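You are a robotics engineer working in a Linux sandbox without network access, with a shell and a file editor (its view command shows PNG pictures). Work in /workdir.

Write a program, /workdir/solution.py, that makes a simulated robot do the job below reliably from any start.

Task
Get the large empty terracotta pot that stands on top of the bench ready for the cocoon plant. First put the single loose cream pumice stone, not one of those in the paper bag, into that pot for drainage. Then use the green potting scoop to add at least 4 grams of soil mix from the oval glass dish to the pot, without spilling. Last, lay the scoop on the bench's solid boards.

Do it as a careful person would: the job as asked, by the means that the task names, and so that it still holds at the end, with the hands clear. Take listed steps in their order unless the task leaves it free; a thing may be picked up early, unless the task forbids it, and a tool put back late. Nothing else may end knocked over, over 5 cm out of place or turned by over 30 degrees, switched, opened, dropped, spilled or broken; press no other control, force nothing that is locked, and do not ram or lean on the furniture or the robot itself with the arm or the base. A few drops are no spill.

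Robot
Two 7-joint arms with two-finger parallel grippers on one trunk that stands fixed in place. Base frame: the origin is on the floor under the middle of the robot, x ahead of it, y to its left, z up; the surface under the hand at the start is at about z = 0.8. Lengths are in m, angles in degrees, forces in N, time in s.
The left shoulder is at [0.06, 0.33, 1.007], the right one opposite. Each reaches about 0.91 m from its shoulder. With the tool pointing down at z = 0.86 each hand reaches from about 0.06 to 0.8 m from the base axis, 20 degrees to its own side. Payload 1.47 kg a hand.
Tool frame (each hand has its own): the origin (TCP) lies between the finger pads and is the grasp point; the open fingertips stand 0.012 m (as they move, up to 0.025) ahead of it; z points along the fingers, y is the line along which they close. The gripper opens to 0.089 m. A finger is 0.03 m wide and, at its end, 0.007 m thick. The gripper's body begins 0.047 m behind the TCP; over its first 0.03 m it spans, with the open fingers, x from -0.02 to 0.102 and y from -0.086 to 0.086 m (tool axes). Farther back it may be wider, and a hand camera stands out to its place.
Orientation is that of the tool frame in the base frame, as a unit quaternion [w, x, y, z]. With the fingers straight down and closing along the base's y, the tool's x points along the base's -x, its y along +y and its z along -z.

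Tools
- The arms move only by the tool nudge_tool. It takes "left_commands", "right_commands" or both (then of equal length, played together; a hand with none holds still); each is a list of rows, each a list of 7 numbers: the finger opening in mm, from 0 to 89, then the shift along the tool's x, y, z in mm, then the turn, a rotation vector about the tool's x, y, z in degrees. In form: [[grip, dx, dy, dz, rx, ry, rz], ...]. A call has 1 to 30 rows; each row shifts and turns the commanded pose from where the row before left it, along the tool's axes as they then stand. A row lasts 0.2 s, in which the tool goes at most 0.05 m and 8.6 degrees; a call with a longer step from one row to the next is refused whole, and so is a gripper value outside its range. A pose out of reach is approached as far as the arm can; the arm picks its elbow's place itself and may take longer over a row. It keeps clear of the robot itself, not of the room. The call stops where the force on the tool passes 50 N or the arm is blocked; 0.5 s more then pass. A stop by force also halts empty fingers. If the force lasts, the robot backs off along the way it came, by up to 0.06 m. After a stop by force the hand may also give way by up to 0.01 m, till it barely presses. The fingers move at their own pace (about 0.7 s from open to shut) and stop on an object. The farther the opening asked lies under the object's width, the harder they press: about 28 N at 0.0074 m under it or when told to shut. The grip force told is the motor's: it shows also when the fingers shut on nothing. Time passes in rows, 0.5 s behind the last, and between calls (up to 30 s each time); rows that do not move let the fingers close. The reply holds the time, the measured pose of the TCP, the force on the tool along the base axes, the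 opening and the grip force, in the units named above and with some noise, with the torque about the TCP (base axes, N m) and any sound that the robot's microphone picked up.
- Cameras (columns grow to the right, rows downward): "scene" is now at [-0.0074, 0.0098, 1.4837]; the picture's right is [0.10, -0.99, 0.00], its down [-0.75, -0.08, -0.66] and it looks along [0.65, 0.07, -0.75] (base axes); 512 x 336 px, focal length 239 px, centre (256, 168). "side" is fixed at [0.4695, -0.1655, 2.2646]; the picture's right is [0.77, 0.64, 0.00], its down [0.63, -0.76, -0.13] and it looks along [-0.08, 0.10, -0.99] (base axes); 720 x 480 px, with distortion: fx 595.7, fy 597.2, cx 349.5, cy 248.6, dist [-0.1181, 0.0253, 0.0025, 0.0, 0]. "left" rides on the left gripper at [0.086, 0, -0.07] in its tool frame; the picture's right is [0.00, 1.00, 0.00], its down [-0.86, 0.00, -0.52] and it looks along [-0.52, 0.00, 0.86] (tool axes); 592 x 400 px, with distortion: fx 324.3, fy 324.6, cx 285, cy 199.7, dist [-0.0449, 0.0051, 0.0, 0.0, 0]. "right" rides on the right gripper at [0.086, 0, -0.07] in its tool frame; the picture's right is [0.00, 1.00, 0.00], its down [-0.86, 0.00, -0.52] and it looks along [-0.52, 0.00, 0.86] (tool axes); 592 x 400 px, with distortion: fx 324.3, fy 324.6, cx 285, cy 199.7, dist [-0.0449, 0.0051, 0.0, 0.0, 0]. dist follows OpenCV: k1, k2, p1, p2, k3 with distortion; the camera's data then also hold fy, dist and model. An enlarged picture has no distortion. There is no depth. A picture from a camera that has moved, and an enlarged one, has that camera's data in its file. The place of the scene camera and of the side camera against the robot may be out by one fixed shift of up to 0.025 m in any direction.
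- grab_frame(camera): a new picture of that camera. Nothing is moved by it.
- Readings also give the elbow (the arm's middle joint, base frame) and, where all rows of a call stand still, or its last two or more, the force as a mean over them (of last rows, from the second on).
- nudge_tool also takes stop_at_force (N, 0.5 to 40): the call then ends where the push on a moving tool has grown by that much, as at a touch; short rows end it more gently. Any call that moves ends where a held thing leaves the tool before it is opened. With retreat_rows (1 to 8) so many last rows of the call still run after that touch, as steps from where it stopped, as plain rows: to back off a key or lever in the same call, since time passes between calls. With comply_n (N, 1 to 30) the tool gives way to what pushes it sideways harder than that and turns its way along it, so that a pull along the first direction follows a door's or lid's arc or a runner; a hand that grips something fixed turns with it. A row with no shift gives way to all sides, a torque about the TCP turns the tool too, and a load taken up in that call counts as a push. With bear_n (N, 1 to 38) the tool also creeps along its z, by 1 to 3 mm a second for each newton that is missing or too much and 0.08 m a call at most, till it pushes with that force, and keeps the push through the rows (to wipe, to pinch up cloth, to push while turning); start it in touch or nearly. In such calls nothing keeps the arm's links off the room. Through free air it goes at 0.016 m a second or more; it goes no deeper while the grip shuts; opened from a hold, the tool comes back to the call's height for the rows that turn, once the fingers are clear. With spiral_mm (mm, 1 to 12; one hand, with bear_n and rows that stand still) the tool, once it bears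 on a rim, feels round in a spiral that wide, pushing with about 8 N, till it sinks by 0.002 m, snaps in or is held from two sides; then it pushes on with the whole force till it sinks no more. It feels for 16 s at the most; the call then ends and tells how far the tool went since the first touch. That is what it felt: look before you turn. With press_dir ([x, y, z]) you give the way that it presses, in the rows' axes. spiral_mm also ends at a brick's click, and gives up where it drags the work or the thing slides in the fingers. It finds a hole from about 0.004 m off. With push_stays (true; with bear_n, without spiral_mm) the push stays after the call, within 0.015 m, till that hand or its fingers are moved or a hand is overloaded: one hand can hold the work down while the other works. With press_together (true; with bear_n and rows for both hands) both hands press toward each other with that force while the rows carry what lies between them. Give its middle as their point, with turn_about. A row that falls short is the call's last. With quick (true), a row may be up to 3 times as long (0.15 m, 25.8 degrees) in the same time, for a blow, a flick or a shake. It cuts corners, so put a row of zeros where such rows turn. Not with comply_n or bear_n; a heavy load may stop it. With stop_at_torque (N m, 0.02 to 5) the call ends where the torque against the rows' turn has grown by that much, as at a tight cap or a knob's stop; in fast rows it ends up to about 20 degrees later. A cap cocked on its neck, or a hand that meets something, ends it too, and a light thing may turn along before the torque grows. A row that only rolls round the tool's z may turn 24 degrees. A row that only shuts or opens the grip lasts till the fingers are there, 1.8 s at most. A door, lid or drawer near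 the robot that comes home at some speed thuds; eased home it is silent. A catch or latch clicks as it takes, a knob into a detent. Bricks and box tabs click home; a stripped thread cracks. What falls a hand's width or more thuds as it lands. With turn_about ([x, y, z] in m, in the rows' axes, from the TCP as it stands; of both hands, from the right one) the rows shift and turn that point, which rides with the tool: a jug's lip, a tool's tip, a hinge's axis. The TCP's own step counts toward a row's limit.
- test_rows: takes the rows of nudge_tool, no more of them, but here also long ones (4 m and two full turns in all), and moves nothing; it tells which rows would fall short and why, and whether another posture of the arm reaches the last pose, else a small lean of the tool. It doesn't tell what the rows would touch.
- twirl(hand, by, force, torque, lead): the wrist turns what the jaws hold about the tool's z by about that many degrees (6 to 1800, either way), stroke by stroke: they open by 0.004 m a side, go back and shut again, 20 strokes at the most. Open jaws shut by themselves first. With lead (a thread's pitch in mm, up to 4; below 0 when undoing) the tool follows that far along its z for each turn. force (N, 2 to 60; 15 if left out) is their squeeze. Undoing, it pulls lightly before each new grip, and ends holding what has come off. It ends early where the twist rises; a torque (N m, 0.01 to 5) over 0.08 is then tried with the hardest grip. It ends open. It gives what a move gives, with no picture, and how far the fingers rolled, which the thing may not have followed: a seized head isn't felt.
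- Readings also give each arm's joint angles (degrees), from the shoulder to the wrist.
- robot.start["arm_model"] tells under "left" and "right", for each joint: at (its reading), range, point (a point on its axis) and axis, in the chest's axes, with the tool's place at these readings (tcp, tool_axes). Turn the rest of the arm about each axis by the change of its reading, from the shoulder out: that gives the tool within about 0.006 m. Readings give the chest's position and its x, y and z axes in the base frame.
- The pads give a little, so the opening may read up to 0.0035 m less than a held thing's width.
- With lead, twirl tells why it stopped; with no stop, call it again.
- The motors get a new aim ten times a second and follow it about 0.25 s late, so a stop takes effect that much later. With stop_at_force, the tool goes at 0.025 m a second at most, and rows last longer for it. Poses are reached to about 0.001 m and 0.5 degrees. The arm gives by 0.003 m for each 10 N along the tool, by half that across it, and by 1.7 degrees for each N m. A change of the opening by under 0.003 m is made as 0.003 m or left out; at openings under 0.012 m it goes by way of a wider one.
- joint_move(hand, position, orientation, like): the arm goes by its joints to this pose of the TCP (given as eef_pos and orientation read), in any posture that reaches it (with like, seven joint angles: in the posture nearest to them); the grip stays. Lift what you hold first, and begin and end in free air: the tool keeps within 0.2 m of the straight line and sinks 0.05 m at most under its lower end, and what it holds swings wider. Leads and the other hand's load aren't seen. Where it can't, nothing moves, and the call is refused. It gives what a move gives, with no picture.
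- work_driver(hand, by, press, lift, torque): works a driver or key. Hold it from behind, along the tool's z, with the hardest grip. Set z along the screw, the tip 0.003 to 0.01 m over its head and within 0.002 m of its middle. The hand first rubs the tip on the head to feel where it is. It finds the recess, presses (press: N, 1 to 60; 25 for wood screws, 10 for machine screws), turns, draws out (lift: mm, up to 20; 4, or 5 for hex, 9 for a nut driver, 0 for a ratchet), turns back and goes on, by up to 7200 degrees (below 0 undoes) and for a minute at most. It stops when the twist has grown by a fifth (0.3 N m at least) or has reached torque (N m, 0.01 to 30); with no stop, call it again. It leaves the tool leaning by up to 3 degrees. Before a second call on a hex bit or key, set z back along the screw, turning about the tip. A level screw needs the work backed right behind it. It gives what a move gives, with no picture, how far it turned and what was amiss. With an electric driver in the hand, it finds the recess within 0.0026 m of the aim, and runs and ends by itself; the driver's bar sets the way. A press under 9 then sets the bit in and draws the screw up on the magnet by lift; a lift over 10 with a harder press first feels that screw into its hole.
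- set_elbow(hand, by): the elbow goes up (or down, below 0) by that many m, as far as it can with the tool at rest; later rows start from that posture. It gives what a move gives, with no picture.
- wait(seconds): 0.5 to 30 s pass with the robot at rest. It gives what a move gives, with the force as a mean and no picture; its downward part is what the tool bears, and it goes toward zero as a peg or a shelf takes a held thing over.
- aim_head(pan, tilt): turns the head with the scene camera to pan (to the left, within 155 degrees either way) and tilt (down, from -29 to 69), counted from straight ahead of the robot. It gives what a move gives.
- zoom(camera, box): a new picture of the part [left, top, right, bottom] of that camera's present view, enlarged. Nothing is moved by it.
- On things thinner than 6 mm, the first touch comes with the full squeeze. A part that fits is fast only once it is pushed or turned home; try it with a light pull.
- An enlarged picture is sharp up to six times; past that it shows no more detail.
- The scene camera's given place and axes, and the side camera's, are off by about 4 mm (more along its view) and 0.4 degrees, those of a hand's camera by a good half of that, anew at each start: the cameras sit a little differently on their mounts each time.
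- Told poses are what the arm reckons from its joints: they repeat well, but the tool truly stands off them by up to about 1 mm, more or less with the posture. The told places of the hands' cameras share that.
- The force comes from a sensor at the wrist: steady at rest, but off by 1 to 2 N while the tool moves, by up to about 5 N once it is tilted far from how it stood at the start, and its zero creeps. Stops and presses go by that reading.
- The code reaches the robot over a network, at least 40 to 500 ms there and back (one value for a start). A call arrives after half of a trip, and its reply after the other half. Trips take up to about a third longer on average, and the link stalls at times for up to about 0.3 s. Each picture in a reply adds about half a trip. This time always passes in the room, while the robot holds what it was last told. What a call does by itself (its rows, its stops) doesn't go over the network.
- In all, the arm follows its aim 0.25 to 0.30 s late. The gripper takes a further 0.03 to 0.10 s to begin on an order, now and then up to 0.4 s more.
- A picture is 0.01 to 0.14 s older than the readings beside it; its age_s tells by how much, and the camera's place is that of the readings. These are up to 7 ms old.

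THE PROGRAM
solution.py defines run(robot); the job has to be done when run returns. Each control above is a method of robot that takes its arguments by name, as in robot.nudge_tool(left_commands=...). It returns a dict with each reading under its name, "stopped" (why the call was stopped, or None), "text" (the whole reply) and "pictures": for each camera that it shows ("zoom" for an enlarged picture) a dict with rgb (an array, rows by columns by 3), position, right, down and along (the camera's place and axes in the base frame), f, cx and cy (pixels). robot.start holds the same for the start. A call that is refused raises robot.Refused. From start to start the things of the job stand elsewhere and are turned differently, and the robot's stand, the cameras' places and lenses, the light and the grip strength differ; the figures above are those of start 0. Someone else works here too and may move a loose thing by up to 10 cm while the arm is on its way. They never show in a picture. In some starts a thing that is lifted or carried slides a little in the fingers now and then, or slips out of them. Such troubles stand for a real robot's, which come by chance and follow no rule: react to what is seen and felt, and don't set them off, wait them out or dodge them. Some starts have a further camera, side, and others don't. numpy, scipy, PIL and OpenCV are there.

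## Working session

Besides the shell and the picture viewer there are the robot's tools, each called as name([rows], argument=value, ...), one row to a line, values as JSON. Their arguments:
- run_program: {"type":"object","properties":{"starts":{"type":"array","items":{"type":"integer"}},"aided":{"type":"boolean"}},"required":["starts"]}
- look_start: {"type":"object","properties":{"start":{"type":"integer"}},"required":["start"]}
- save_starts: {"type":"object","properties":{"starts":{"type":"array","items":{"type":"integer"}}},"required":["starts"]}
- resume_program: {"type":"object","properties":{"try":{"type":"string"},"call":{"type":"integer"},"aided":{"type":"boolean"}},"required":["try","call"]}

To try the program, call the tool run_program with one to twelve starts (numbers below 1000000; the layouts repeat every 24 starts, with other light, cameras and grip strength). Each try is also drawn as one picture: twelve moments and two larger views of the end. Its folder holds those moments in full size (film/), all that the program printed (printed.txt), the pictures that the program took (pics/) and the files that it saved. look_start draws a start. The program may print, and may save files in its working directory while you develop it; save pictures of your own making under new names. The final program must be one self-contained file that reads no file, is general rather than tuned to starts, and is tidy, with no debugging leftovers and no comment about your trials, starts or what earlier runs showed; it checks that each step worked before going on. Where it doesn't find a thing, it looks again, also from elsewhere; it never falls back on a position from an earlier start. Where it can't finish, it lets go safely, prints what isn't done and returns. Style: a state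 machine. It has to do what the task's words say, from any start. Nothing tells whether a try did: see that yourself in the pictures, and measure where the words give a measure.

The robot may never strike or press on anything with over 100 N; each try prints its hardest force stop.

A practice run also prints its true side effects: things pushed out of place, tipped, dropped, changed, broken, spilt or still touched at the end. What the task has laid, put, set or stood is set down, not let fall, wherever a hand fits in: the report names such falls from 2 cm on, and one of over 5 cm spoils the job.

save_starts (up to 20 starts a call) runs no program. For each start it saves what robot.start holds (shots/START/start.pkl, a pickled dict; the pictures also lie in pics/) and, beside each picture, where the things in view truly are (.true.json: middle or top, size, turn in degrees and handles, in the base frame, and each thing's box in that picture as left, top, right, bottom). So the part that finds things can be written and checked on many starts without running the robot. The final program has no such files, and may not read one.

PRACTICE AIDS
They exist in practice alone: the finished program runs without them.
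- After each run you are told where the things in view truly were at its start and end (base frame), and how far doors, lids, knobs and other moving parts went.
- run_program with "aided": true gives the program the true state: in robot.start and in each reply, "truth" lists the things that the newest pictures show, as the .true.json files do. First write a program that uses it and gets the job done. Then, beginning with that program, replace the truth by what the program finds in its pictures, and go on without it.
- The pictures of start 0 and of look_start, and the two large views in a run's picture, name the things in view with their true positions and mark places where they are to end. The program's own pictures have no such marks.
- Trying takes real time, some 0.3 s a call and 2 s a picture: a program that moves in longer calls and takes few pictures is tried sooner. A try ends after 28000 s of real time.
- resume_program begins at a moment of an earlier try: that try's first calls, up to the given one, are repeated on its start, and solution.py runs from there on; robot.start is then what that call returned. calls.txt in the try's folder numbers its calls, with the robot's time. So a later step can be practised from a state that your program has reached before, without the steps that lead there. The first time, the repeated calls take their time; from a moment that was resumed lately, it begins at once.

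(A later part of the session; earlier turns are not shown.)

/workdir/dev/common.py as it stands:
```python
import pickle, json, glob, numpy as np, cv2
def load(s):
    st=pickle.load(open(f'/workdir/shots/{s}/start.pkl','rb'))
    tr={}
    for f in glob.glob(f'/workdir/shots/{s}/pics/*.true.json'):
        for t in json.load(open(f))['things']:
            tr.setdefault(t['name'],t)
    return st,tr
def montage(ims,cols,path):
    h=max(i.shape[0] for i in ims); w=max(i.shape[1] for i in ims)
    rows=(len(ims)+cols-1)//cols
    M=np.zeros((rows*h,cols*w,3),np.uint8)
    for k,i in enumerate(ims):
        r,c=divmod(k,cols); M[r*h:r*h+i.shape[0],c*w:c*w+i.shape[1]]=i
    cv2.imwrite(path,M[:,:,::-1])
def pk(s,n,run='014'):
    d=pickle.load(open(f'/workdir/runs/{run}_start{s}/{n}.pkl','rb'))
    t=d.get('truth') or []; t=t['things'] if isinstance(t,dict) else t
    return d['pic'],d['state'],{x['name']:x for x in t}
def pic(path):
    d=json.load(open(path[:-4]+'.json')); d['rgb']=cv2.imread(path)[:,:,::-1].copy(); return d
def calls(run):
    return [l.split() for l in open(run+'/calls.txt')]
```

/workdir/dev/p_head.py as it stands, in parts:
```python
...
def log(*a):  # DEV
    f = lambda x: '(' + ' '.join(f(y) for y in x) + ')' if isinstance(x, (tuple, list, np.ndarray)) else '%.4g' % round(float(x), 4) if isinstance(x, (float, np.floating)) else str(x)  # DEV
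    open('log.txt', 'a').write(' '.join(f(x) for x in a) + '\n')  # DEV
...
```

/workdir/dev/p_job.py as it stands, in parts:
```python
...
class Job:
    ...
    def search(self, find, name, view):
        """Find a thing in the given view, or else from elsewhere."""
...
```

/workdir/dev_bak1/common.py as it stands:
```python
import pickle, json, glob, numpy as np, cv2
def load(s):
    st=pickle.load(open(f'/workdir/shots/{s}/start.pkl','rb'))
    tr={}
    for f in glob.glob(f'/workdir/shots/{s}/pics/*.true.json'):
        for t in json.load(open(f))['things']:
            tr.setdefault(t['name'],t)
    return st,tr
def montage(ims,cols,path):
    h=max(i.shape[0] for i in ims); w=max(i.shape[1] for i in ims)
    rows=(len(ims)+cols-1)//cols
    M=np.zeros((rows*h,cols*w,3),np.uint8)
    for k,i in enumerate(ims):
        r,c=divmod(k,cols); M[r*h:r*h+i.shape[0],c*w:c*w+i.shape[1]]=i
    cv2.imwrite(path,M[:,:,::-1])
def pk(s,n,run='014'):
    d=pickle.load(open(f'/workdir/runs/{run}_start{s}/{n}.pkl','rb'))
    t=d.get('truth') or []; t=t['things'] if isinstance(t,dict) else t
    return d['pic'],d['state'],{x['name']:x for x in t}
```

run_program(starts=[192,204,194,206,210,209,212,211,196])

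```text
start 192: the program ran to its end; ended at 170 s after 89 calls; force stops 0; side effects: none; picture: runs/023_start192/film.png
truly, at the start (base frame, m): pumice stone middle [0.36, 0.382, 0.811], turned -6.0 degrees; large terracotta pot middle [0.388, -0.229, 0.849], turned -116.0 degrees; green potting scoop middle [0.402, -0.37, 0.804], turned 9.0 degrees; oval glass dish middle [0.39, 0.1, 0.826], turned -90.0 degrees; potting bench top [0.46, 0.05, 0.8], turned -90.0 degrees; cocoon plant leaf middle [0.528, -0.027, 0.805], turned 40.0 degrees; cocoon plant leaf middle [0.583, 0.041, 0.805], turned -70.0 degrees; sprung prong of the tweezer spoon middle [0.565, 0.261, 0.805], turned to -0.0 degrees (shut 0.0, open 15.0); tool drawer middle [0.416, 0.05, 0.705], slid to 0.0 (shut 0.0, open 0.32); cocoon plant leaf middle [0.572, -0.103, 0.805], turned -140.0 degrees; tweezer spoon middle [0.581, 0.285, 0.805], turned 70.0 degrees; cream glazed pot middle [0.575, -0.335, 0.858], turned -90.0 degrees; shrivelled leaf middle [0.543, -0.182, 0.803], turned -55.0 degrees
truly, at the end (base frame, m): pumice stone middle [0.36, 0.382, 0.811], turned -6.0 degrees; large terracotta pot middle [0.388, -0.229, 0.849], turned -116.0 degrees; green potting scoop middle [0.399, -0.417, 0.804], turned 60.0 degrees; oval glass dish middle [0.39, 0.1, 0.826], turned -90.0 degrees; potting bench top [0.46, 0.05, 0.8], turned -90.0 degrees; lid middle [0.6, 0.605, 0.894], turned -90.0 degrees; pebble cup middle [0.575, -0.495, 0.838], turned -90.0 degrees; fertiliser jar middle [0.6, 0.605, 0.849], turned -90.0 degrees; cream glazed pot middle [0.575, -0.335, 0.858], turned -90.0 degrees; fertiliser saucer middle [0.625, 0.44, 0.809], turned -90.0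 degrees; kitchen scale tare button middle [0.509, 0.74, 0.819], slid to -0.0 (shut 0.0, open 0.002); tweezer spoon middle [0.581, 0.285, 0.805], turned 70.0 degrees; moisture meter middle [0.675, -0.668, 0.813], turned -90.0 degrees; pot saucer middle [0.575, -0.71, 0.81], turned -90.0 degrees
truly, parts that move: sprung prong of the tweezer spoon turns from 0 (shut) to 15 (open) degrees: -0 at the start, -0 to -0 on the way, -0 at the end; tool drawer slides from 0 (shut) to 320 (open) mm: 0 at the start, 0 to 0 on the way, 0 at the end; kitchen scale tare button slides from 0 (shut) to 2 (open) mm: -0 at the start, -0 to -0 on the way, -0 at the end; cloth drawer slides from 0 (shut) to 320 (open) mm: 0 at the start, 0 to 0 on the way, 0 at the end
MODE dish
dig: the right hand lost what it held
soil area 33.4 poured 11.7 {'survey': 3, 'pick_scoop': 2, 'dig': 2}
Done: the stone and the soil mix are in the pot, and the scoop lies on the bench.

start 204: the program ran to its end; ended at 163 s after 89 calls; force stops 0; side effects: none; picture: runs/023_start204/film.png
truly, at the start (base frame, m): pumice stone middle [0.409, 0.459, 0.811], turned 68.0 degrees; large terracotta pot middle [0.4, -0.1, 0.849], turned -90.0 degrees; green potting scoop middle [0.454, -0.341, 0.804], turned 82.0 degrees; oval glass dish middle [0.39, 0.15, 0.826], turned -90.0 degrees; potting bench top [0.46, 0.1, 0.8], turned -90.0 degrees; shrivelled leaf middle [0.543, -0.132, 0.803], turned -55.0 degrees; cream glazed pot middle [0.575, -0.285, 0.858], turned -90.0 degrees; cocoon plant leaf middle [0.572, -0.053, 0.805], turned -140.0 degrees; cocoon plant leaf middle [0.528, 0.022, 0.805], turned 40.0 degrees
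truly, at the end (base frame, m): pumice stone middle [0.409, 0.459, 0.811], turned 68.0 degrees; large terracotta pot middle [0.4, -0.1, 0.849], turned -90.0 degrees; green potting scoop middle [0.44, -0.34, 0.804], turned 90.0 degrees; oval glass dish middle [0.39, 0.15, 0.826], turned -90.0 degrees; potting bench top [0.46, 0.1, 0.8], turned -90.0 degrees; lid middle [0.6, 0.655, 0.894], turned -90.0 degrees; pebble cup middle [0.575, -0.445, 0.838], turned -90.0 degrees; fertiliser jar middle [0.6, 0.655, 0.849], turned -90.0 degrees; fertiliser saucer middle [0.625, 0.49, 0.809], turned -90.0 degrees; cream glazed pot middle [0.575, -0.285, 0.858], turned -90.0 degrees; pot saucer middle [0.575, -0.66, 0.81], turned -90.0 degrees; tweezer spoon middle [0.581, 0.335, 0.805], turned 70.0 degrees; sprung prong of the tweezer spoon middle [0.565, 0.311, 0.805], turned to -0.0 degrees (shut 0.0, open 15.0); moisture meter middle [0.675, -0.618, 0.813], turned -90.0 degrees
truly, parts that move: sprung prong of the tweezer spoon turns from 0 (shut) to 15 (open) degrees: -0 at the start, -0 to -0 on the way, -0 at the end; tool drawer slides from 0 (shut) to 320 (open) mm: 0 at the start, 0 to 0 on the way, 0 at the end; cloth drawer slides from 0 (shut) to 320 (open) mm: 0 at the start, 0 to 0 on the way, 0 at the end
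MODE dish
dig: the right hand lost what it held
soil area 31.7 poured 11.0 {'survey': 3, 'pick_scoop': 2, 'dig': 2}
Done: the stone and the soil mix are in the pot, and the scoop lies on the bench.

start 194: the program ran to its end; ended at 204 s after 127 calls; force stops 3, the hardest at 50 N; side effects: big spoon was dropped, not set down; green potting scoop was let fall 22 cm into its place; picture: runs/023_start194/film.png
truly, at the start (base frame, m): pumice stone middle [0.346, 0.275, 0.811], turned -63.0 degrees; large terracotta pot middle [0.45, -0.2, 0.849], turned -90.0 degrees; green potting scoop middle [0.341, -0.435, 0.804], turned -72.0 degrees; oval glass dish middle [0.44, 0.05, 0.826], turned -90.0 degrees; potting bench top [0.51, 0.0, 0.8], turned -90.0 degrees; cream glazed pot middle [0.625, -0.385, 0.858], turned -90.0 degrees; shrivelled leaf middle [0.593, -0.232, 0.803], turned -55.0 degrees; cocoon plant leaf middle [0.622, -0.153, 0.805], turned -140.0 degrees
truly, at the end (base frame, m): pumice stone middle [0.346, 0.275, 0.811], turned -63.0 degrees; large terracotta pot middle [0.452, -0.2, 0.849], turned -91.0 degrees; green potting scoop middle [0.343, -0.231, 0.804], turned -74.0 degrees; oval glass dish middle [0.44, 0.05, 0.826], turned -90.0 degrees; potting bench top [0.51, 0.0, 0.8], turned -90.0 degrees; lid middle [0.65, 0.555, 0.894], turned -90.0 degrees; pebble cup middle [0.625, -0.545, 0.838], turned -90.0 degrees; cream glazed pot middle [0.625, -0.385, 0.858], turned -90.0 degrees; fertiliser jar middle [0.65, 0.555, 0.849], turned -90.0 degrees; kitchen scale tare button middle [0.559, 0.69, 0.819], slid to -0.0 (shut 0.0, open 0.002); fertiliser saucer middle [0.675, 0.39, 0.809], turned -90.0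 degrees
truly, parts that move: kitchen scale tare button slides from 0 (shut) to 2 (open) mm: -0 at the start, -0 to -0 on the way, -0 at the end; tool drawer slides from 0 (shut) to 320 (open) mm: 0 at the start, 0 to 0 on the way, 0 at the end; cloth drawer slides from 0 (shut) to 320 (open) mm: 0 at the start, 0 to 0 on the way, 0 at the end
MODE mid
pick_scoop: the right hand lost what it held
dig: the right hand lost what it held
pick_scoop: the right hand fell short: stopped in row 2 (right hand): the force on the tool passed its limit at 50 N (the readings are from after the stop); the commanded pose is now the measured one
pick_scoop: the fingers met something on their way down
pick_scoop: the fingers met something on their way down
pick_scoop: the fingers met something on their way down
pick_scoop: the right hand fell short: stopped in row 2 (right hand): the force on the tool passed its limit at 50 N (the readings are from after the stop); the commanded pose is now the measured one
pick_scoop: the right hand fell short: stopped in row 2 (right hand): the force on the tool passed its limit at 50 N (the readings are from after the stop); the commanded pose is now the measured one
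Not done: the pot is not seen to hold 4 g of soil mix; the scoop has not been laid on the boards.

start 206: the program ran to its end; ended at 162 s after 85 calls; force stops 0; side effects: none; picture: runs/023_start206/film.png
truly, at the start (base frame, m): pumice stone middle [0.295, 0.269, 0.811], turned -150.0 degrees; large terracotta pot middle [0.467, -0.144, 0.849], turned -172.0 degrees; green potting scoop middle [0.333, -0.36, 0.804], turned 126.0 degrees; oval glass dish middle [0.44, 0.1, 0.826], turned -90.0 degrees; potting bench top [0.51, 0.05, 0.8], turned -90.0 degrees; cocoon plant leaf middle [0.578, -0.027, 0.805], turned 40.0 degrees; cocoon plant leaf middle [0.633, 0.041, 0.805], turned -70.0 degrees
truly, at the end (base frame, m): pumice stone middle [0.295, 0.269, 0.811], turned -150.0 degrees; large terracotta pot middle [0.467, -0.144, 0.849], turned -172.0 degrees; green potting scoop middle [0.381, -0.361, 0.804], turned 60.0 degrees; oval glass dish middle [0.44, 0.1, 0.826], turned -90.0 degrees; potting bench top [0.51, 0.05, 0.8], turned -90.0 degrees; lid middle [0.65, 0.605, 0.894], turned -90.0 degrees; pebble cup middle [0.625, -0.495, 0.838], turned -90.0 degrees; fertiliser jar middle [0.65, 0.605, 0.849], turned -90.0 degrees; cream glazed pot middle [0.625, -0.335, 0.858], turned -90.0 degrees; fertiliser saucer middle [0.675, 0.44, 0.809], turned -90.0 degrees
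truly, parts that move: tool drawer slides from 0 (shut) to 320 (open) mm: 0 at the start, 0 to 0 on the way, 0 at the end; cloth drawer slides from 0 (shut) to 320 (open) mm: 0 at the start, 0 to 0 on the way, 0 at the end; sprung prong of the tweezer spoon turns from 0 (shut) to 15 (open) degrees: -0 at the start, -0 to -0 on the way, -0 at the end
MODE mid
dig: the right hand lost what it held
soil area 32.4 poured 12.7 {'survey': 3, 'pick_scoop': 2, 'dig': 2}
Done: the stone and the soil mix are in the pot, and the scoop lies on the bench.

start 210: the program ran to its end; ended at 217 s after 119 calls; force stops 0; side effects: none; picture: runs/023_start210/film.png
truly, at the start (base frame, m): pumice stone middle [0.512, 0.345, 0.811], turned 18.0 degrees; large terracotta pot middle [0.312, -0.162, 0.849], turned 148.0 degrees; green potting scoop middle [0.421, -0.35, 0.804], turned -53.0 degrees; oval glass dish middle [0.39, 0.1, 0.826], turned -90.0 degrees; potting bench top [0.46, 0.05, 0.8], turned -90.0 degrees; shrivelled leaf middle [0.543, -0.182, 0.803], turned -55.0 degrees; cream glazed pot middle [0.575, -0.335, 0.858], turned -90.0 degrees; cocoon plant leaf middle [0.528, -0.028, 0.805], turned 40.0 degrees; cocoon plant leaf middle [0.583, 0.041, 0.805], turned -70.0 degrees; cocoon plant leaf middle [0.572, -0.103, 0.805], turned -140.0 degrees
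truly, at the end (base frame, m): pumice stone middle [0.512, 0.345, 0.811], turned 18.0 degrees; large terracotta pot middle [0.312, -0.162, 0.849], turned 148.0 degrees; green potting scoop middle [0.421, -0.348, 0.804], turned 60.0 degrees; oval glass dish middle [0.39, 0.1, 0.826], turned -90.0 degrees; potting bench top [0.46, 0.05, 0.8], turned -90.0 degrees; lid middle [0.6, 0.605, 0.894], turned -90.0 degrees; pebble cup middle [0.575, -0.495, 0.838], turned -90.0 degrees; fertiliser jar middle [0.6, 0.605, 0.849], turned -90.0 degrees; cream glazed pot middle [0.575, -0.335, 0.858], turned -90.0 degrees; fertiliser saucer middle [0.625, 0.44, 0.809], turned -90.0 degrees; kitchen scale tare button middle [0.509, 0.74, 0.819], slid to -0.0 (shut 0.0, open 0.002); tweezer spoon middle [0.581, 0.285, 0.805], turned 70.0 degrees; moisture meter middle [0.675, -0.668, 0.813], turned -90.0 degrees; pot saucer middle [0.575, -0.71, 0.81], turned -90.0 degrees; sprung prong of the tweezer spoon middle [0.565, 0.261, 0.805], turned to -0.0 degrees (shut 0.0, open 15.0)
truly, parts that move: kitchen scale tare button slides from 0 (shut) to 2 (open) mm: -0 at the start, -0 to -0 on the way, -0 at the end; sprung prong of the tweezer spoon turns from 0 (shut) to 15 (open) degrees: -0 at the start, -0 to -0 on the way, -0 at the end; tool drawer slides from 0 (shut) to 320 (open) mm: 0 at the start, 0 to 0 on the way, 0 at the end; cloth drawer slides from 0 (shut) to 320 (open) mm: 0 at the start, 0 to 0 on the way, 0 at the end
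MODE loaded
pour: FAULT
soil area 40.5 poured 14.2 {'survey': 3, 'pick_scoop': 2, 'dig': 2, 'pour': 2}
Done: the stone and the soil mix are in the pot, and the scoop lies on the bench.

start 209: the program ran to its end; ended at 127 s after 59 calls; force stops 0; side effects: none; picture: runs/023_start209/film.png
truly, at the start (base frame, m): pumice stone middle [0.237, 0.481, 0.811], turned 87.0 degrees; large terracotta pot middle [0.34, -0.113, 0.849], turned 61.0 degrees; green potting scoop middle [0.456, -0.362, 0.804], turned -78.0 degrees; oval glass dish middle [0.39, 0.15, 0.826], turned -90.0 degrees; potting bench top [0.46, 0.1, 0.8], turned -90.0 degrees; shrivelled leaf middle [0.543, -0.132, 0.803], turned -55.0 degrees; cream glazed pot middle [0.575, -0.285, 0.858], turned -90.0 degrees; cocoon plant leaf middle [0.572, -0.053, 0.805], turned -140.0 degrees; cocoon plant leaf middle [0.528, 0.023, 0.805], turned 40.0 degrees; cocoon plant leaf middle [0.583, 0.091, 0.805], turned -70.0 degrees
truly, at the end (base frame, m): pumice stone middle [0.237, 0.481, 0.811], turned 87.0 degrees; large terracotta pot middle [0.34, -0.113, 0.849], turned 61.0 degrees; green potting scoop middle [0.459, -0.362, 0.804], turned -78.0 degrees; oval glass dish middle [0.39, 0.15, 0.826], turned -90.0 degrees; potting bench top [0.46, 0.1, 0.8], turned -90.0 degrees; lid middle [0.6, 0.655, 0.894], turned -90.0 degrees; pebble cup middle [0.575, -0.445, 0.838], turned -90.0 degrees; fertiliser jar middle [0.6, 0.655, 0.849], turned -90.0 degrees; fertiliser saucer middle [0.625, 0.49, 0.809], turned -90.0 degrees; cream glazed pot middle [0.575, -0.285, 0.858], turned -90.0 degrees; tweezer spoon middle [0.581, 0.335, 0.805], turned 70.0 degrees;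 pot saucer middle [0.575, -0.66, 0.81], turned -90.0 degrees; moisture meter middle [0.675, -0.618, 0.813], turned -90.0 degrees
truly, parts that move: sprung prong of the tweezer spoon turns from 0 (shut) to 15 (open) degrees: -0 at the start, -0 to -0 on the way, -0 at the end; tool drawer slides from 0 (shut) to 320 (open) mm: 0 at the start, 0 to 0 on the way, 0 at the end; cloth drawer slides from 0 (shut) to 320 (open) mm: 0 at the start, 0 to 0 on the way, 0 at the end
MODE giveup_scoop
pour: FAULT
recover: the right hand fell short: out of reach
recover: the right hand fell short: out of reach
Not done: the pot is not seen to hold 4 g of soil mix; the scoop has not been laid on the boards.

start 212: the program ran to its end; ended at 60 s after 29 calls; force stops 0; side effects: none; picture: runs/023_start212/film.png
truly, at the start (base frame, m): pumice stone middle [0.292, 0.507, 0.811], turned 119.0 degrees; large terracotta pot middle [0.295, -0.152, 0.849], turned 178.0 degrees; green potting scoop middle [0.344, -0.291, 0.804], turned -12.0 degrees; oval glass dish middle [0.39, 0.1, 0.826], turned -90.0 degrees; potting bench top [0.46, 0.05, 0.8], turned -90.0 degrees; shrivelled leaf middle [0.543, -0.182, 0.803], turned -55.0 degrees; cream glazed pot middle [0.575, -0.335, 0.858], turned -90.0 degrees; sprung prong of the tweezer spoon middle [0.565, 0.261, 0.805], turned to -0.0 degrees (shut 0.0, open 15.0); cocoon plant leaf middle [0.572, -0.103, 0.805], turned -140.0 degrees; cocoon plant leaf middle [0.528, -0.028, 0.805], turned 40.0 degrees; cocoon plant leaf middle [0.583, 0.041, 0.805], turned -70.0 degrees; tweezer spoon middle [0.581, 0.285, 0.805], turned 70.0 degrees
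truly, at the end (base frame, m): pumice stone middle [0.291, 0.505, 0.811], turned 114.0 degrees; large terracotta pot middle [0.295, -0.152, 0.849], turned 178.0 degrees; green potting scoop middle [0.344, -0.291, 0.804], turned -12.0 degrees; oval glass dish middle [0.39, 0.1, 0.826], turned -90.0 degrees; potting bench top [0.46, 0.05, 0.8], turned -90.0 degrees; lid middle [0.6, 0.605, 0.894], turned -90.0 degrees; pebble cup middle [0.575, -0.495, 0.838], turned -90.0 degrees; fertiliser jar middle [0.6, 0.605, 0.849], turned -90.0 degrees; cream glazed pot middle [0.575, -0.335, 0.858], turned -90.0 degrees; fertiliser saucer middle [0.625, 0.44, 0.809], turned -90.0 degrees; kitchen scale tare button middle [0.509, 0.74, 0.819], slid to -0.0 (shut 0.0, open 0.002); moisture meter middle [0.675, -0.668, 0.813], turned -90.0 degrees; tweezer spoon middle [0.581, 0.285, 0.805], turned 70.0 degrees; pot saucer middle [0.575, -0.71, 0.81], turned -90.0 degrees; sprung prong of the tweezer spoon middle [0.565, 0.261, 0.805], turned to -0.0 degrees (shut 0.0, open 15.0)
truly, parts that move: sprung prong of the tweezer spoon turns from 0 (shut) to 15 (open) degrees: -0 at the start, -0 to -0 on the way, -0 at the end; kitchen scale tare button slides from 0 (shut) to 2 (open) mm: -0 at the start, -0 to -0 on the way, -0 at the end; label drawer slides from 0 (shut) to 320 (open) mm: 0 at the start, 0 to 0 on the way, 0 at the end; tool drawer slides from 0 (shut) to 320 (open) mm: 0 at the start, 0 to 0 on the way, 0 at the end; cloth drawer slides from 0 (shut) to 320 (open) mm: 0 at the start, 0 to 0 on the way, 0 at the end
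MODE giveup_stone
Not done: the stone is not in the pot; the pot is not seen to hold 4 g of soil mix; the scoop has not been laid on the boards.

start 211: the program ran to its end; ended at 181 s after 110 calls; force stops 0; side effects: none; picture: runs/023_start211/film.png
truly, at the start (base frame, m): pumice stone middle [0.259, 0.318, 0.811], turned 108.0 degrees; large terracotta pot middle [0.431, -0.169, 0.849], turned -178.0 degrees; green potting scoop middle [0.414, -0.433, 0.804], turned 106.0 degrees; oval glass dish middle [0.346, 0.112, 0.826], turned 101.0 degrees; potting bench top [0.46, 0.05, 0.8], turned -90.0 degrees; cocoon plant leaf middle [0.583, 0.041, 0.805], turned -70.0 degrees; cream glazed pot middle [0.575, -0.335, 0.858], turned -90.0 degrees; cocoon plant leaf middle [0.528, -0.028, 0.805], turned 40.0 degrees; shrivelled leaf middle [0.543, -0.182, 0.803], turned -55.0 degrees; cocoon plant leaf middle [0.572, -0.103, 0.805], turned -140.0 degrees; sprung prong of the tweezer spoon middle [0.565, 0.261, 0.805], turned to -0.0 degrees (shut 0.0, open 15.0); tweezer spoon middle [0.581, 0.285, 0.805], turned 70.0 degrees; pebble cup middle [0.575, -0.495, 0.838], turned -90.0 degrees; tool drawer middle [0.416, 0.05, 0.705], slid to 0.0 (shut 0.0, open 0.32)
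truly, at the end (base frame, m): pumice stone middle [0.43, -0.186, 0.818], turned -22.0 degrees; large terracotta pot middle [0.431, -0.169, 0.849], turned -178.0 degrees; green potting scoop middle [0.399, -0.435, 0.804], turned 59.0 degrees; oval glass dish middle [0.346, 0.112, 0.826], turned 101.0 degrees; potting bench top [0.46, 0.05, 0.8], turned -90.0 degrees; lid middle [0.6, 0.605, 0.894], turned -90.0 degrees; pebble cup middle [0.575, -0.495, 0.838], turned -90.0 degrees; fertiliser jar middle [0.6, 0.605, 0.849], turned -90.0 degrees; cream glazed pot middle [0.575, -0.335, 0.858], turned -90.0 degrees; fertiliser saucer middle [0.625, 0.44, 0.809], turned -90.0 degrees; kitchen scale tare button middle [0.509, 0.74, 0.819], slid to -0.0 (shut 0.0, open 0.002); moisture meter middle [0.675, -0.668, 0.813], turned -90.0 degrees; tweezer spoon middle [0.581, 0.285, 0.805], turned 70.0 degrees; pot saucer middle [0.575, -0.71, 0.81], turned -90.0 degrees; sprung prong of the tweezer spoon middle [0.565, 0.261, 0.805], turned to -0.0 degrees (shut 0.0, open 15.0)
truly, parts that move: sprung prong of the tweezer spoon turns from 0 (shut) to 15 (open) degrees: -0 at the start, -0 to -0 on the way, -0 at the end; tool drawer slides from 0 (shut) to 320 (open) mm: 0 at the start, 0 to 0 on the way, 0 at the end; kitchen scale tare button slides from 0 (shut) to 2 (open) mm: -0 at the start, -0 to -0 on the way, -0 at the end; label drawer slides from 0 (shut) to 320 (open) mm: 0 at the start, 0 to 0 on the way, 0 at the end; cloth drawer slides from 0 (shut) to 320 (open) mm: 0 at the start, 0 to 0 on the way, 0 at the end
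MODE refuse
pick_stone: the stone is not where it seemed to be
soil area 37.4 poured 17.4 {'survey': 3, 'find_stone': 2, 'pick_stone': 2}
Done: the stone and the soil mix are in the pot, and the scoop lies on the bench.

start 196: the program ran to its end; ended at 118 s after 72 calls; force stops 0; side effects: none; picture: runs/023_start196/film.png
truly, at the start (base frame, m): pumice stone middle [0.514, 0.363, 0.811], turned 177.0 degrees; large terracotta pot middle [0.418, -0.123, 0.849], turned -176.0 degrees; green potting scoop middle [0.348, -0.296, 0.804], turned 154.0 degrees; oval glass dish middle [0.398, 0.137, 0.826], turned -90.0 degrees; potting bench top [0.51, 0.05, 0.8], turned -90.0 degrees; shrivelled leaf middle [0.593, -0.182, 0.803], turned -55.0 degrees; cocoon plant leaf middle [0.578, -0.028, 0.805], turned 40.0 degrees; cream glazed pot middle [0.625, -0.335, 0.858], turned -90.0 degrees; cocoon plant leaf middle [0.633, 0.041, 0.805], turned -70.0 degrees; cocoon plant leaf middle [0.622, -0.103, 0.805], turned -140.0 degrees; sprung prong of the tweezer spoon middle [0.615, 0.261, 0.805], turned to -0.0 degrees (shut 0.0, open 15.0)
truly, at the end (base frame, m): pumice stone middle [0.514, 0.363, 0.811], turned 177.0 degrees; large terracotta pot middle [0.418, -0.123, 0.849], turned -176.0 degrees; green potting scoop middle [0.348, -0.296, 0.804], turned 154.0 degrees; oval glass dish middle [0.398, 0.137, 0.826], turned -90.0 degrees; potting bench top [0.51, 0.05, 0.8], turned -90.0 degrees; lid middle [0.65, 0.605, 0.894], turned -90.0 degrees; pebble cup middle [0.625, -0.495, 0.838], turned -90.0 degrees; fertiliser jar middle [0.65, 0.605, 0.849], turned -90.0 degrees; cream glazed pot middle [0.625, -0.335, 0.858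], turned -90.0 degrees; fertiliser saucer middle [0.675, 0.44, 0.809], turned -90.0 degrees; kitchen scale tare button middle [0.559, 0.74, 0.819], slid to -0.0 (shut 0.0, open 0.002)
truly, parts that move: sprung prong of the tweezer spoon turns from 0 (shut) to 15 (open) degrees: -0 at the start, -0 to -0 on the way, -0 at the end; kitchen scale tare button slides from 0 (shut) to 2 (open) mm: -0 at the start, -0 to -0 on the way, -0 at the end; tool drawer slides from 0 (shut) to 320 (open) mm: 0 at the start, 0 to 0 on the way, 0 at the end; cloth drawer slides from 0 (shut) to 320 (open) mm: 0 at the start, 0 to 0 on the way, 0 at the end
MODE neg
pick_scoop: the scoop is not where it was
pick_scoop: the scoop is not where it was
pick_scoop: the scoop is not where it was
pick_scoop: the scoop is not where it was
pick_scoop: the scoop is not where it was
pick_scoop: the scoop is not where it was
pick_scoop: the scoop is not where it was
pick_scoop: the scoop is not where it was
Not done: the pot is not seen to hold 4 g of soil mix; the scoop has not been laid on the boards.
```

```bash
cd /workdir; sed -n '/== pick_scoop/,$p' runs/023_start194/log.txt | cut -c1-170 | head -90
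```

```text
== pick_scoop 22.4
lean 26 (0 0 0 0 0 0)
  nudge t 25.2 right (0.44 -0.5003 1.16) w 0.0888 F (0.1 0.2 -0.1) (3 -10 -24 95 -4 94 -20) None
  joint t 28.2 right (0.3392 -0.4287 1.05) w 0.0888 (-3 -48 1 148 -24 72 74) None
  nudge t 29.3 right (0.3388 -0.4294 1.031) w 0.0888 F (0.2 0.1 0) (-3 -48 1 150 -25 69 74) None
scoop 0 (0.19 -0.194 0.85) 0
scoop 0.8889 (0.34 -0.434 0.8112) 290
scoop at (0.34 -0.4332 0.8112) -71.46 (5 0)
  nudge t 31.9 right (0.336 -0.4203 0.9006) w 0.0336 F (0.3 0 0.1) (-7 -41 4 167 -30 47 87) None
scoop 0 (0.19 -0.194 0.85) 0
scoop 0.8859 (0.34 -0.4332 0.8112) 290
scoop at (0.3392 -0.432 0.8112) -71.73 (5 0)
  nudge t 33.9 right (0.336 -0.4184 0.8606) w 0.0336 F (0.4 0.1 0.4) (-9 -34 4 171 -36 38 94) None
  nudge t 36.7 right (0.3356 -0.4184 0.829) w 0.0336 F (0 0.3 0.8) (-14 -27 7 172 -42 30 101) stopped in row 10 (right hand): the force on the tool changed by as much as 
  nudge t 37.7 right (0.3341 -0.4185 0.8308) w 0.0336 F (0.1 0.1 0.1) (-14 -28 7 172 -42 31 100) None
  nudge t 39.1 right (0.3343 -0.4184 0.8308) w 0.0099 F (0.2 0 0) (-14 -28 7 172 -42 31 100) None
hold 1 (0.0054 0.0008 0.0225) 21.95 0.0801 load 0
  nudge t 40.8 right (0.3341 -0.4182 0.8505) w 0.0099 F (0.2 0.1 0) (-11 -32 5 171 -37 36 96) None
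  nudge t 42.5 right (0.3341 -0.4185 1.002) w 0 F (-0.1 0.1 0.4) (-4 -49 3 155 -24 66 79) stopped in row 6 (right hand): the held thing left the tool; the commanded pose 
!! the right hand lost what it held
== recover 42.5
  nudge t 44.1 right (0.3345 -0.4184 1.002) w 0.0888 F (0.3 0.1 0) (-4 -49 3 155 -24 66 79) None
== survey 44.1
  nudge t 45.2 right (0.3341 -0.4184 1.05) w 0.0888 F (0.2 0.1 0.1) (-4 -49 4 148 -23 73 76) None
  joint t 48.1 right (0.4404 -0.5005 1.16) w 0.0888 (-2 -10 -19 95 -3 94 -21) None
pot 0.8364 (0.45 -0.2 0.898)
dish 0.8681 (0.44 0.056 0.84) 80
scoop 0 (0.19 -0.194 0.85) 0
scoop 0.8745 (0.32 -0.354 0.8112) 290
== pick_scoop 48.1
lean 26 (0 0 0 0 0 0)
  nudge t 50.9 right (0.4403 -0.5003 1.16) w 0.0888 F (0 0.2 0) (-2 -10 -19 95 -3 94 -21) None
  joint t 54 right (0.3152 -0.341 1.05) w 0.0888 (13 -50 6 147 -22 82 89) None
  nudge t 55 right (0.3158 -0.3409 1.031) w 0.0888 F (0.2 0.3 0.3) (12 -50 6 150 -22 80 91) None
scoop 0 (0.19 -0.194 0.85) 0
scoop 0.8797 (0.318 -0.348 0.8112) 285
scoop at (0.3166 -0.3475 0.8112) -73.27 (5 0)
  nudge t 57.8 right (0.312 -0.3347 0.9001) w 0.0336 F (0.2 0.3 0.1) (11 -44 8 167 -24 58 103) None
scoop 0 (0.19 -0.194 0.85) 0
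scoop 0.8826 (0.3166 -0.3475 0.8112) 285
scoop at (0.3161 -0.3468 0.8112) -73.39 (5 0)
  nudge t 59.9 right (0.3127 -0.3337 0.8599) w 0.0336 F (0.2 0.1 -0.3) (9 -36 10 170 -26 50 109) None
  nudge t 62.8 right (0.3132 -0.3323 0.8288) w 0.0336 F (0 0.2 0.9) (6 -30 13 172 -30 42 114) stopped in row 10 (right hand): the force on the tool changed by as much as 
  nudge t 63.7 right (0.3129 -0.3324 0.8314) w 0.0336 F (0.1 0 -0.1) (6 -30 12 172 -30 43 113) None
  nudge t 65.2 right (0.3129 -0.3324 0.8314) w 0.0099 F (0.1 0.1 0) (6 -30 12 172 -30 43 113) None
hold 0.9953 (0.0055 0.001 0.0226) 23.01 0.9371 load 0
  nudge t 66.9 right (0.3124 -0.3324 0.8504) w 0.0099 F (-0.2 -0.1 0) (8 -35 11 171 -27 48 110) None
  nudge t 69.1 right (0.3109 -0.3335 1.05) w 0.0099 F (0.5 0.2 -0.2) (11 -49 8 146 -20 83 92) None
== dig 69.1
  joint t 71.2 right (0.3475 -0.2445 1.05) w 0.0096 (18 -33 14 135 -18 83 106) None
  nudge t 73.2 right (0.3475 -0.2445 1.05) w 0.0296 F (0.3 0.2 0) (18 -33 14 135 -18 83 106) None
  nudge t 74.3 right (0.3475 -0.2445 1.05) w 0 F (0.2 0.1 0) (18 -33 14 135 -18 83 106) None
!! the right hand lost what it held
== recover 74.3
  nudge t 75.9 right (0.3475 -0.2445 1.05) w 0.0888 F (0.2 0 0) (18 -33 14 135 -18 83 106) None
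== survey 75.9
  joint t 79.3 right (0.44 -0.4999 1.16) w 0.0888 (4 -10 -25 95 -4 94 -20) None
pot 0.8106 (0.4502 -0.2002 0.898)
dish 0.8595 (0.44 0.056 0.84) 80
scoop 0.1758 (0.258 -0.126 0.85) 320
scoop 0.8889 (0.346 -0.236 0.8112) 290
== pick_scoop 79.3
lean 19 (0.1912 0.188 0.1882 0.1923 0.1923 0.1882)
  nudge t 82.2 right (0.44 -0.4998 1.16) w 0.0888 F (0.1 0.1 0.1) (4 -10 -25 95 -4 94 -20) None
  joint t 85.6 right (0.3417 -0.226 1.05) w 0.0888 (21 -34 11 135 -13 82 102) None
  nudge t 86.6 right (0.3427 -0.2258 1.03) w 0.0888 F (0.2 0.2 0.2) (21 -33 11 138 -13 79 103) None
scoop 0.0614 (0.346 -0.152 0.85) 230
scoop 0.8886 (0.342 -0.228 0.8112) 285
scoop at (0.3422 -0.2292 0.8112) -73.68 (5 0)
  nudge t 89.4 right (0.3392 -0.2176 0.9001) w 0.0336 F (0.2 0.2 0) (18 -25 15 153 -14 58 114) None
scoop 0.035 (0.342 -0.162 0.85) 230
scoop 0.8871 (0.3422 -0.2292 0.8112) 285
scoop at (0.3419 -0.2282 0.8112) -73.68 (5 0)
  nudge t 91.6 right (0.3383 -0.2186 0.8645) w 0.0336 F (0.3 0 0) (17 -21 16 156 -16 51 116) stopped in row 2 (right hand): the force on the tool passed its limit at 50 N
!! the right hand fell short: stopped in row 2 (right hand): the force on the tool passed its limit at 50 N (the readings are from after the stop); the commanded pose is 
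== recover 91.6
  nudge t 93.2 right (0.3375 -0.2178 0.96) w 0.0336 F (0.2 0 -0.2) (19 -31 14 147 -12 68 109) None
  nudge t 94.6 right (0.3386 -0.2178 0.9605) w 0.0888 F (0.1 0 -0.1) (18 -31 14 146 -12 69 109) None
== survey 94.6
  nudge t 95.9 right (0.3383 -0.2177 1.05) w 0.0888 F (0.2 0 0) (18 -33 14 133 -11 83 104) None
  joint t 99.4 right (0.44 -0.5004 1.16) w 0.0888 (5 -10 -25 95 -4 95 -20) None
pot 0.8119 (0.4502 -0.2 0.898)
dish 0.8631 (0.44 0.056 0.84) 80
scoop 0.172 (0.256 -0.126 0.85) 320
scoop 0.8898 (0.346 -0.236 0.8112) 290
== pick_scoop 99.4
lean 19 (0.1912 0.188 0.1882 0.1923 0.1923 0.1882)
  nudge t 102.3 right (0.4401 -0.5 1.16) w 0.0888 F (0.3 0 0) (5 -10 -25 95 -4 95 -20) None
  joint t 105.7 right (0.3425 -0.226 1.05) w 0.0888 (20 -34 11 135 -13 82 102) None
  nudge t 106.7 right (0.3422 -0.2258 1.031) w 0.0888 F (0.2 -0.1 0.2) (20 -34 11 138 -13 79 102) None
```

View /workdir/runs/023_start194/film.png

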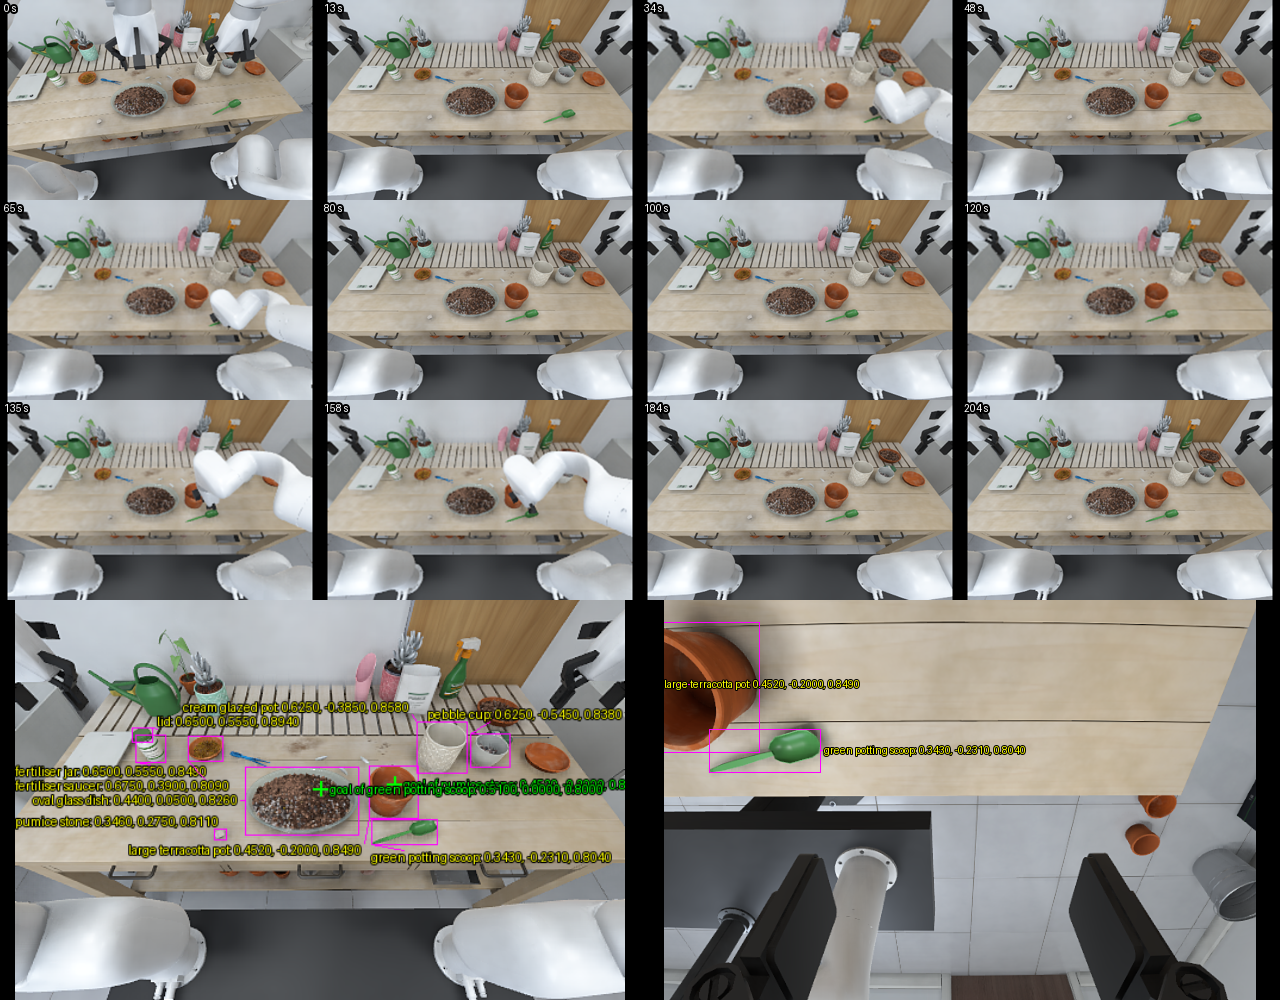

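```bash
cd /workdir; python - <<'E'
import glob,re,numpy as np
rows=[]
for f in sorted(glob.glob('runs/0[12][0-9]_start*/log.txt')):
    run=int(f[5:8]); s=int(re.search(r'start(\d+)',f).group(1))
    if run<17: continue
    L=open(f).read().splitlines()
    H=[(i,[float(x) for x in re.findall(r'-?[\d.]+(?:e-?\d+)?',l)]) for i,l in enumerate(L) if l.startswith('hold')]
    if not H: continue
    lost=[i for i,l in enumerate(L) if 'right hand lost' in l]
    W=[float(re.search(r' w (\S+)',l).group(1)) for l in L[H[0][0]-1:H[-1][0]] if ' right ' in l and ' w ' in l]
    W=[w for w in W if 0.003<w<0.014]
    h=np.array([x[1][:6] for x in H])
    rows.append((s%24,s,run,h[0,1],h[0,3],h[0,4],np.ptp(h[:,1]),np.ptp(h[:,4]),W[0],min(W),max(W),len(lost)))
for r in sorted(rows): print('L%2d s%3d r%d x0 %.4f z0 %.4f a0 %.1f | dx %.4f da %4.1f | w %.4f %.4f %.4f lost %d'%r)
E
ls runs/023_start194/pics | grep right.png | tr '\n' ' '
```

```text
L 0 s120 r17 x0 0.0051 z0 0.0206 a0 22.5 | dx 0.0021 da  2.4 | w 0.0100 0.0100 0.0100 lost 0
L 0 s168 r22 x0 0.0051 z0 0.0170 a0 21.3 | dx 0.0017 da  5.1 | w 0.0097 0.0097 0.0097 lost 0
L 0 s192 r23 x0 0.0056 z0 0.0191 a0 22.3 | dx 0.0050 da  9.4 | w 0.0096 0.0096 0.0104 lost 1
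L 1 s121 r17 x0 0.0061 z0 0.0180 a0 22.8 | dx 0.0141 da  9.4 | w 0.0101 0.0089 0.0101 lost 0
L 1 s169 r22 x0 0.0077 z0 0.0174 a0 22.9 | dx 0.0016 da  2.6 | w 0.0099 0.0099 0.0099 lost 0
L 2 s122 r17 x0 0.0090 z0 0.0157 a0 21.7 | dx 0.0030 da  8.2 | w 0.0096 0.0096 0.0096 lost 0
L 2 s146 r19 x0 0.0033 z0 0.0179 a0 19.0 | dx 0.0258 da  4.8 | w 0.0099 0.0080 0.0099 lost 0
L 2 s170 r19 x0 0.0068 z0 0.0184 a0 21.9 | dx 0.0016 da  3.7 | w 0.0099 0.0099 0.0099 lost 0
L 2 s194 r23 x0 0.0054 z0 0.0225 a0 21.9 | dx 0.0001 da  1.1 | w 0.0099 0.0099 0.0099 lost 2
L 3 s123 r17 x0 0.0051 z0 0.0219 a0 21.1 | dx 0.0133 da  4.0 | w 0.0101 0.0088 0.0101 lost 0
L 3 s171 r22 x0 0.0052 z0 0.0194 a0 21.1 | dx 0.0017 da  2.5 | w 0.0099 0.0099 0.0099 lost 0
L 4 s124 r17 x0 0.0071 z0 0.0188 a0 23.8 | dx 0.0067 da  3.5 | w 0.0099 0.0095 0.0099 lost 0
L 4 s172 r22 x0 0.0054 z0 0.0206 a0 24.7 | dx 0.0066 da  4.7 | w 0.0101 0.0095 0.0104 lost 1
L 5 s125 r17 x0 0.0034 z0 0.0126 a0 -0.4 | dx 0.0018 da  1.9 | w 0.0097 0.0097 0.0097 lost 0
L 6 s126 r17 x0 0.0055 z0 0.0223 a0 23.7 | dx 0.0232 da 12.3 | w 0.0100 0.0079 0.0100 lost 0
L 7 s127 r17 x0 0.0066 z0 0.0177 a0 23.2 | dx 0.0030 da  4.7 | w 0.0099 0.0099 0.0099 lost 0
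L 8 s128 r17 x0 0.0056 z0 0.0207 a0 23.9 | dx 0.0020 da  1.0 | w 0.0101 0.0101 0.0101 lost 0
L 9 s129 r17 x0 0.0054 z0 0.0185 a0 14.7 | dx 0.0016 da  1.1 | w 0.0099 0.0099 0.0099 lost 0
L 9 s153 r19 x0 0.0060 z0 0.0206 a0 15.4 | dx 0.0018 da  1.5 | w 0.0099 0.0099 0.0099 lost 0
L10 s130 r17 x0 0.0066 z0 0.0172 a0 22.2 | dx 0.0138 da 10.9 | w 0.0097 0.0088 0.0097 lost 1
L11 s131 r17 x0 0.0062 z0 0.0206 a0 24.9 | dx 0.0021 da  3.4 | w 0.0097 0.0097 0.0097 lost 0
L12 s132 r18 x0 0.0052 z0 0.0219 a0 23.8 | dx 0.0013 da  1.2 | w 0.0099 0.0099 0.0099 lost 0
L12 s204 r23 x0 0.0053 z0 0.0183 a0 21.5 | dx 0.0072 da  7.4 | w 0.0101 0.0101 0.0104 lost 1
L13 s133 r18 x0 0.0064 z0 0.0185 a0 24.6 | dx 0.0034 da  3.1 | w 0.0100 0.0100 0.0100 lost 0
L14 s134 r18 x0 0.0068 z0 0.0189 a0 21.2 | dx 0.0189 da  9.3 | w 0.0099 0.0083 0.0099 lost 0
L14 s206 r23 x0 0.0048 z0 0.0209 a0 22.4 | dx 0.0020 da  2.2 | w 0.0100 0.0100 0.0100 lost 1
L15 s135 r18 x0 0.0065 z0 0.0206 a0 23.2 | dx 0.0028 da  3.4 | w 0.0101 0.0101 0.0101 lost 0
L16 s136 r18 x0 0.0055 z0 0.0201 a0 21.5 | dx 0.0182 da  5.0 | w 0.0097 0.0086 0.0097 lost 0
L17 s161 r19 x0 0.0043 z0 0.0157 a0 7.5 | dx 0.0023 da  2.3 | w 0.0100 0.0100 0.0100 lost 0
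L17 s209 r23 x0 0.0053 z0 0.0168 a0 7.0 | dx 0.0016 da  0.5 | w 0.0099 0.0099 0.0099 lost 0
L18 s138 r18 x0 0.0067 z0 0.0181 a0 22.8 | dx 0.0047 da  8.4 | w 0.0100 0.0100 0.0100 lost 0
L18 s210 r23 x0 0.0060 z0 0.0183 a0 21.7 | dx 0.0026 da  4.2 | w 0.0096 0.0096 0.0096 lost 0
L19 s211 r23 x0 0.0082 z0 0.0171 a0 22.4 | dx 0.0029 da  3.8 | w 0.0101 0.0101 0.0101 lost 0
L20 s140 r18 x0 0.0041 z0 0.0176 a0 8.4 | dx 0.0061 da  3.5 | w 0.0099 0.0095 0.0099 lost 0
L21 s141 r18 x0 0.0070 z0 0.0185 a0 20.6 | dx 0.0027 da  4.6 | w 0.0099 0.0099 0.0099 lost 0
L22 s142 r18 x0 0.0031 z0 0.0146 a0 -1.0 | dx 0.0014 da  1.1 | w 0.0095 0.0095 0.0095 lost 0
L23 s143 r18 x0 0.0064 z0 0.0174 a0 15.0 | dx 0.0138 da  6.2 | w 0.0099 0.0092 0.0099 lost 0
000_right.png 007_right.png 023_right.png 025_right.png 032_right.png 044_right.png 046_right.png 053_right.png 068_right.png 070_right.png 083_right.png 085_right.png 099_right.png 101_right.png 113_right.png 116_right.png 128_right.png 131_right.png 142_right.png 144_right.png 
```

```bash
cd /workdir/dev; python -c "
from common import *
r='/workdir/runs/023_start194/pics/'
ims=[cv2.imread(r+n)[:,:,::-1] for n in ('025_right.png','046_right.png','070_right.png')]
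import glob
ims+=[cv2.imread(n)[:,:,::-1] for n in sorted(glob.glob('/workdir/runs/023_start196/pics/*_right.png'))[2:3]]
montage(ims,2,'/tmp/m.png')"; sed -n '/== pour/,$p' ../runs/023_start209/log.txt | cut -c1-170 | head -40;  sed -n '/== pick_scoop/,$p' ../runs/023_start196/log.txt | cut -c1-170 | head -10
```

```text
== pour 75.9
  nudge t 80.2 right (0.3756 -0.1742 0.9716) w 0.0099 F (-0.4 0.2 -0.4) (12 -22 9 137 11 67 -104) None
!! FAULT
== recover 80.2
  nudge t 84.4 right (0.4268 0.0923 0.974) w 0.0099 F (0.3 0.4 -0.4) (26 17 24 97 -0 66 -71) None
  nudge t 90.4 right (0.3998 0.1365 0.9679) w 0.0099 F (-1 -1.7 -0.4) (74 73 1 20 -56 128 -65) None
!! the right hand fell short: out of reach
== recover 90.4
  nudge t 92 right (0.3987 0.1351 0.99) w 0.0099 F (-1.1 -1.5 0) (75 70 -3 22 -53 128 -66) None
  nudge t 93.4 right (0.3978 0.1319 1.008) w 0.0099 F (-1.1 -2.2 0.2) (76 70 -9 20 -49 128 -69) None
!! refused
  nudge t 100 right (0.4433 -0.241 1.04) w 0.0099 F (-0.2 0.1 -0.2) (140 -99 -37 129 -88 143 -175) None
!! the right hand fell short: out of reach
== recover 100
  joint t 106.2 right (0.4553 -0.3508 1.05) w 0.0099 (5 -18 -1 123 -12 74 85) None
  nudge t 107.6 right (0.4557 -0.3513 0.9796) w 0.0099 F (0 -0.8 -0.6) (4 -16 -2 133 -13 62 87) None
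  nudge t 114.5 right (0.4557 -0.3516 0.8633) w 0.0099 F (-0.3 -0.6 0.2) (3 -6 -1 143 -18 42 92) None
  nudge t 117.5 right (0.4558 -0.3511 0.8287) w 0.0099 F (-0.1 0 0.4) (2 -1 -2 145 -20 36 95) stopped in row 11 (right hand): the force on the tool changed by as much as 
  nudge t 118.9 right (0.4557 -0.3511 0.8287) w 0.0347 F (-0.1 0 0.1) (2 -1 -2 145 -20 36 95) None
  nudge t 120.9 right (0.4559 -0.351 0.9606) w 0.0347 F (0 -0.6 0.1) (3 -15 -1 135 -14 59 88) None
  nudge t 122.3 right (0.4559 -0.3513 0.9601) w 0.0887 F (-0.1 -0.5 -0.3) (3 -15 -1 135 -14 59 88) None
== survey 122.3
  nudge t 123.7 right (0.4561 -0.3504 1.05) w 0.0887 F (-0.3 -0.2 0) (3 -18 0 123 -12 74 85) None
  joint t 126.8 right (0.4396 -0.4999 1.161) w 0.0887 (4 -10 -24 95 -4 94 -20) None
== pick_scoop 24
lean -12 (0 0)
  nudge t 26.7 right (0.4402 -0.4997 1.16) w 0.0887 F (0 0.2 -0.1) (4 -10 -24 95 -4 94 -20) None
  joint t 29.8 right (0.3558 -0.2974 1.05) w 0.0887 (40 -48 -19 142 -24 78 -125) None
  nudge t 30.8 right (0.3556 -0.2973 1.029) w 0.0887 F (0 0.2 0) (40 -49 -20 146 -25 74 -124) None
scoop 0 (0.152 -0.112 0.85) 0
scoop 0.4173 (0.354 -0.298 0.8112) 155
!! the scoop is not where it was
== recover 30.8
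== survey 30.8
```

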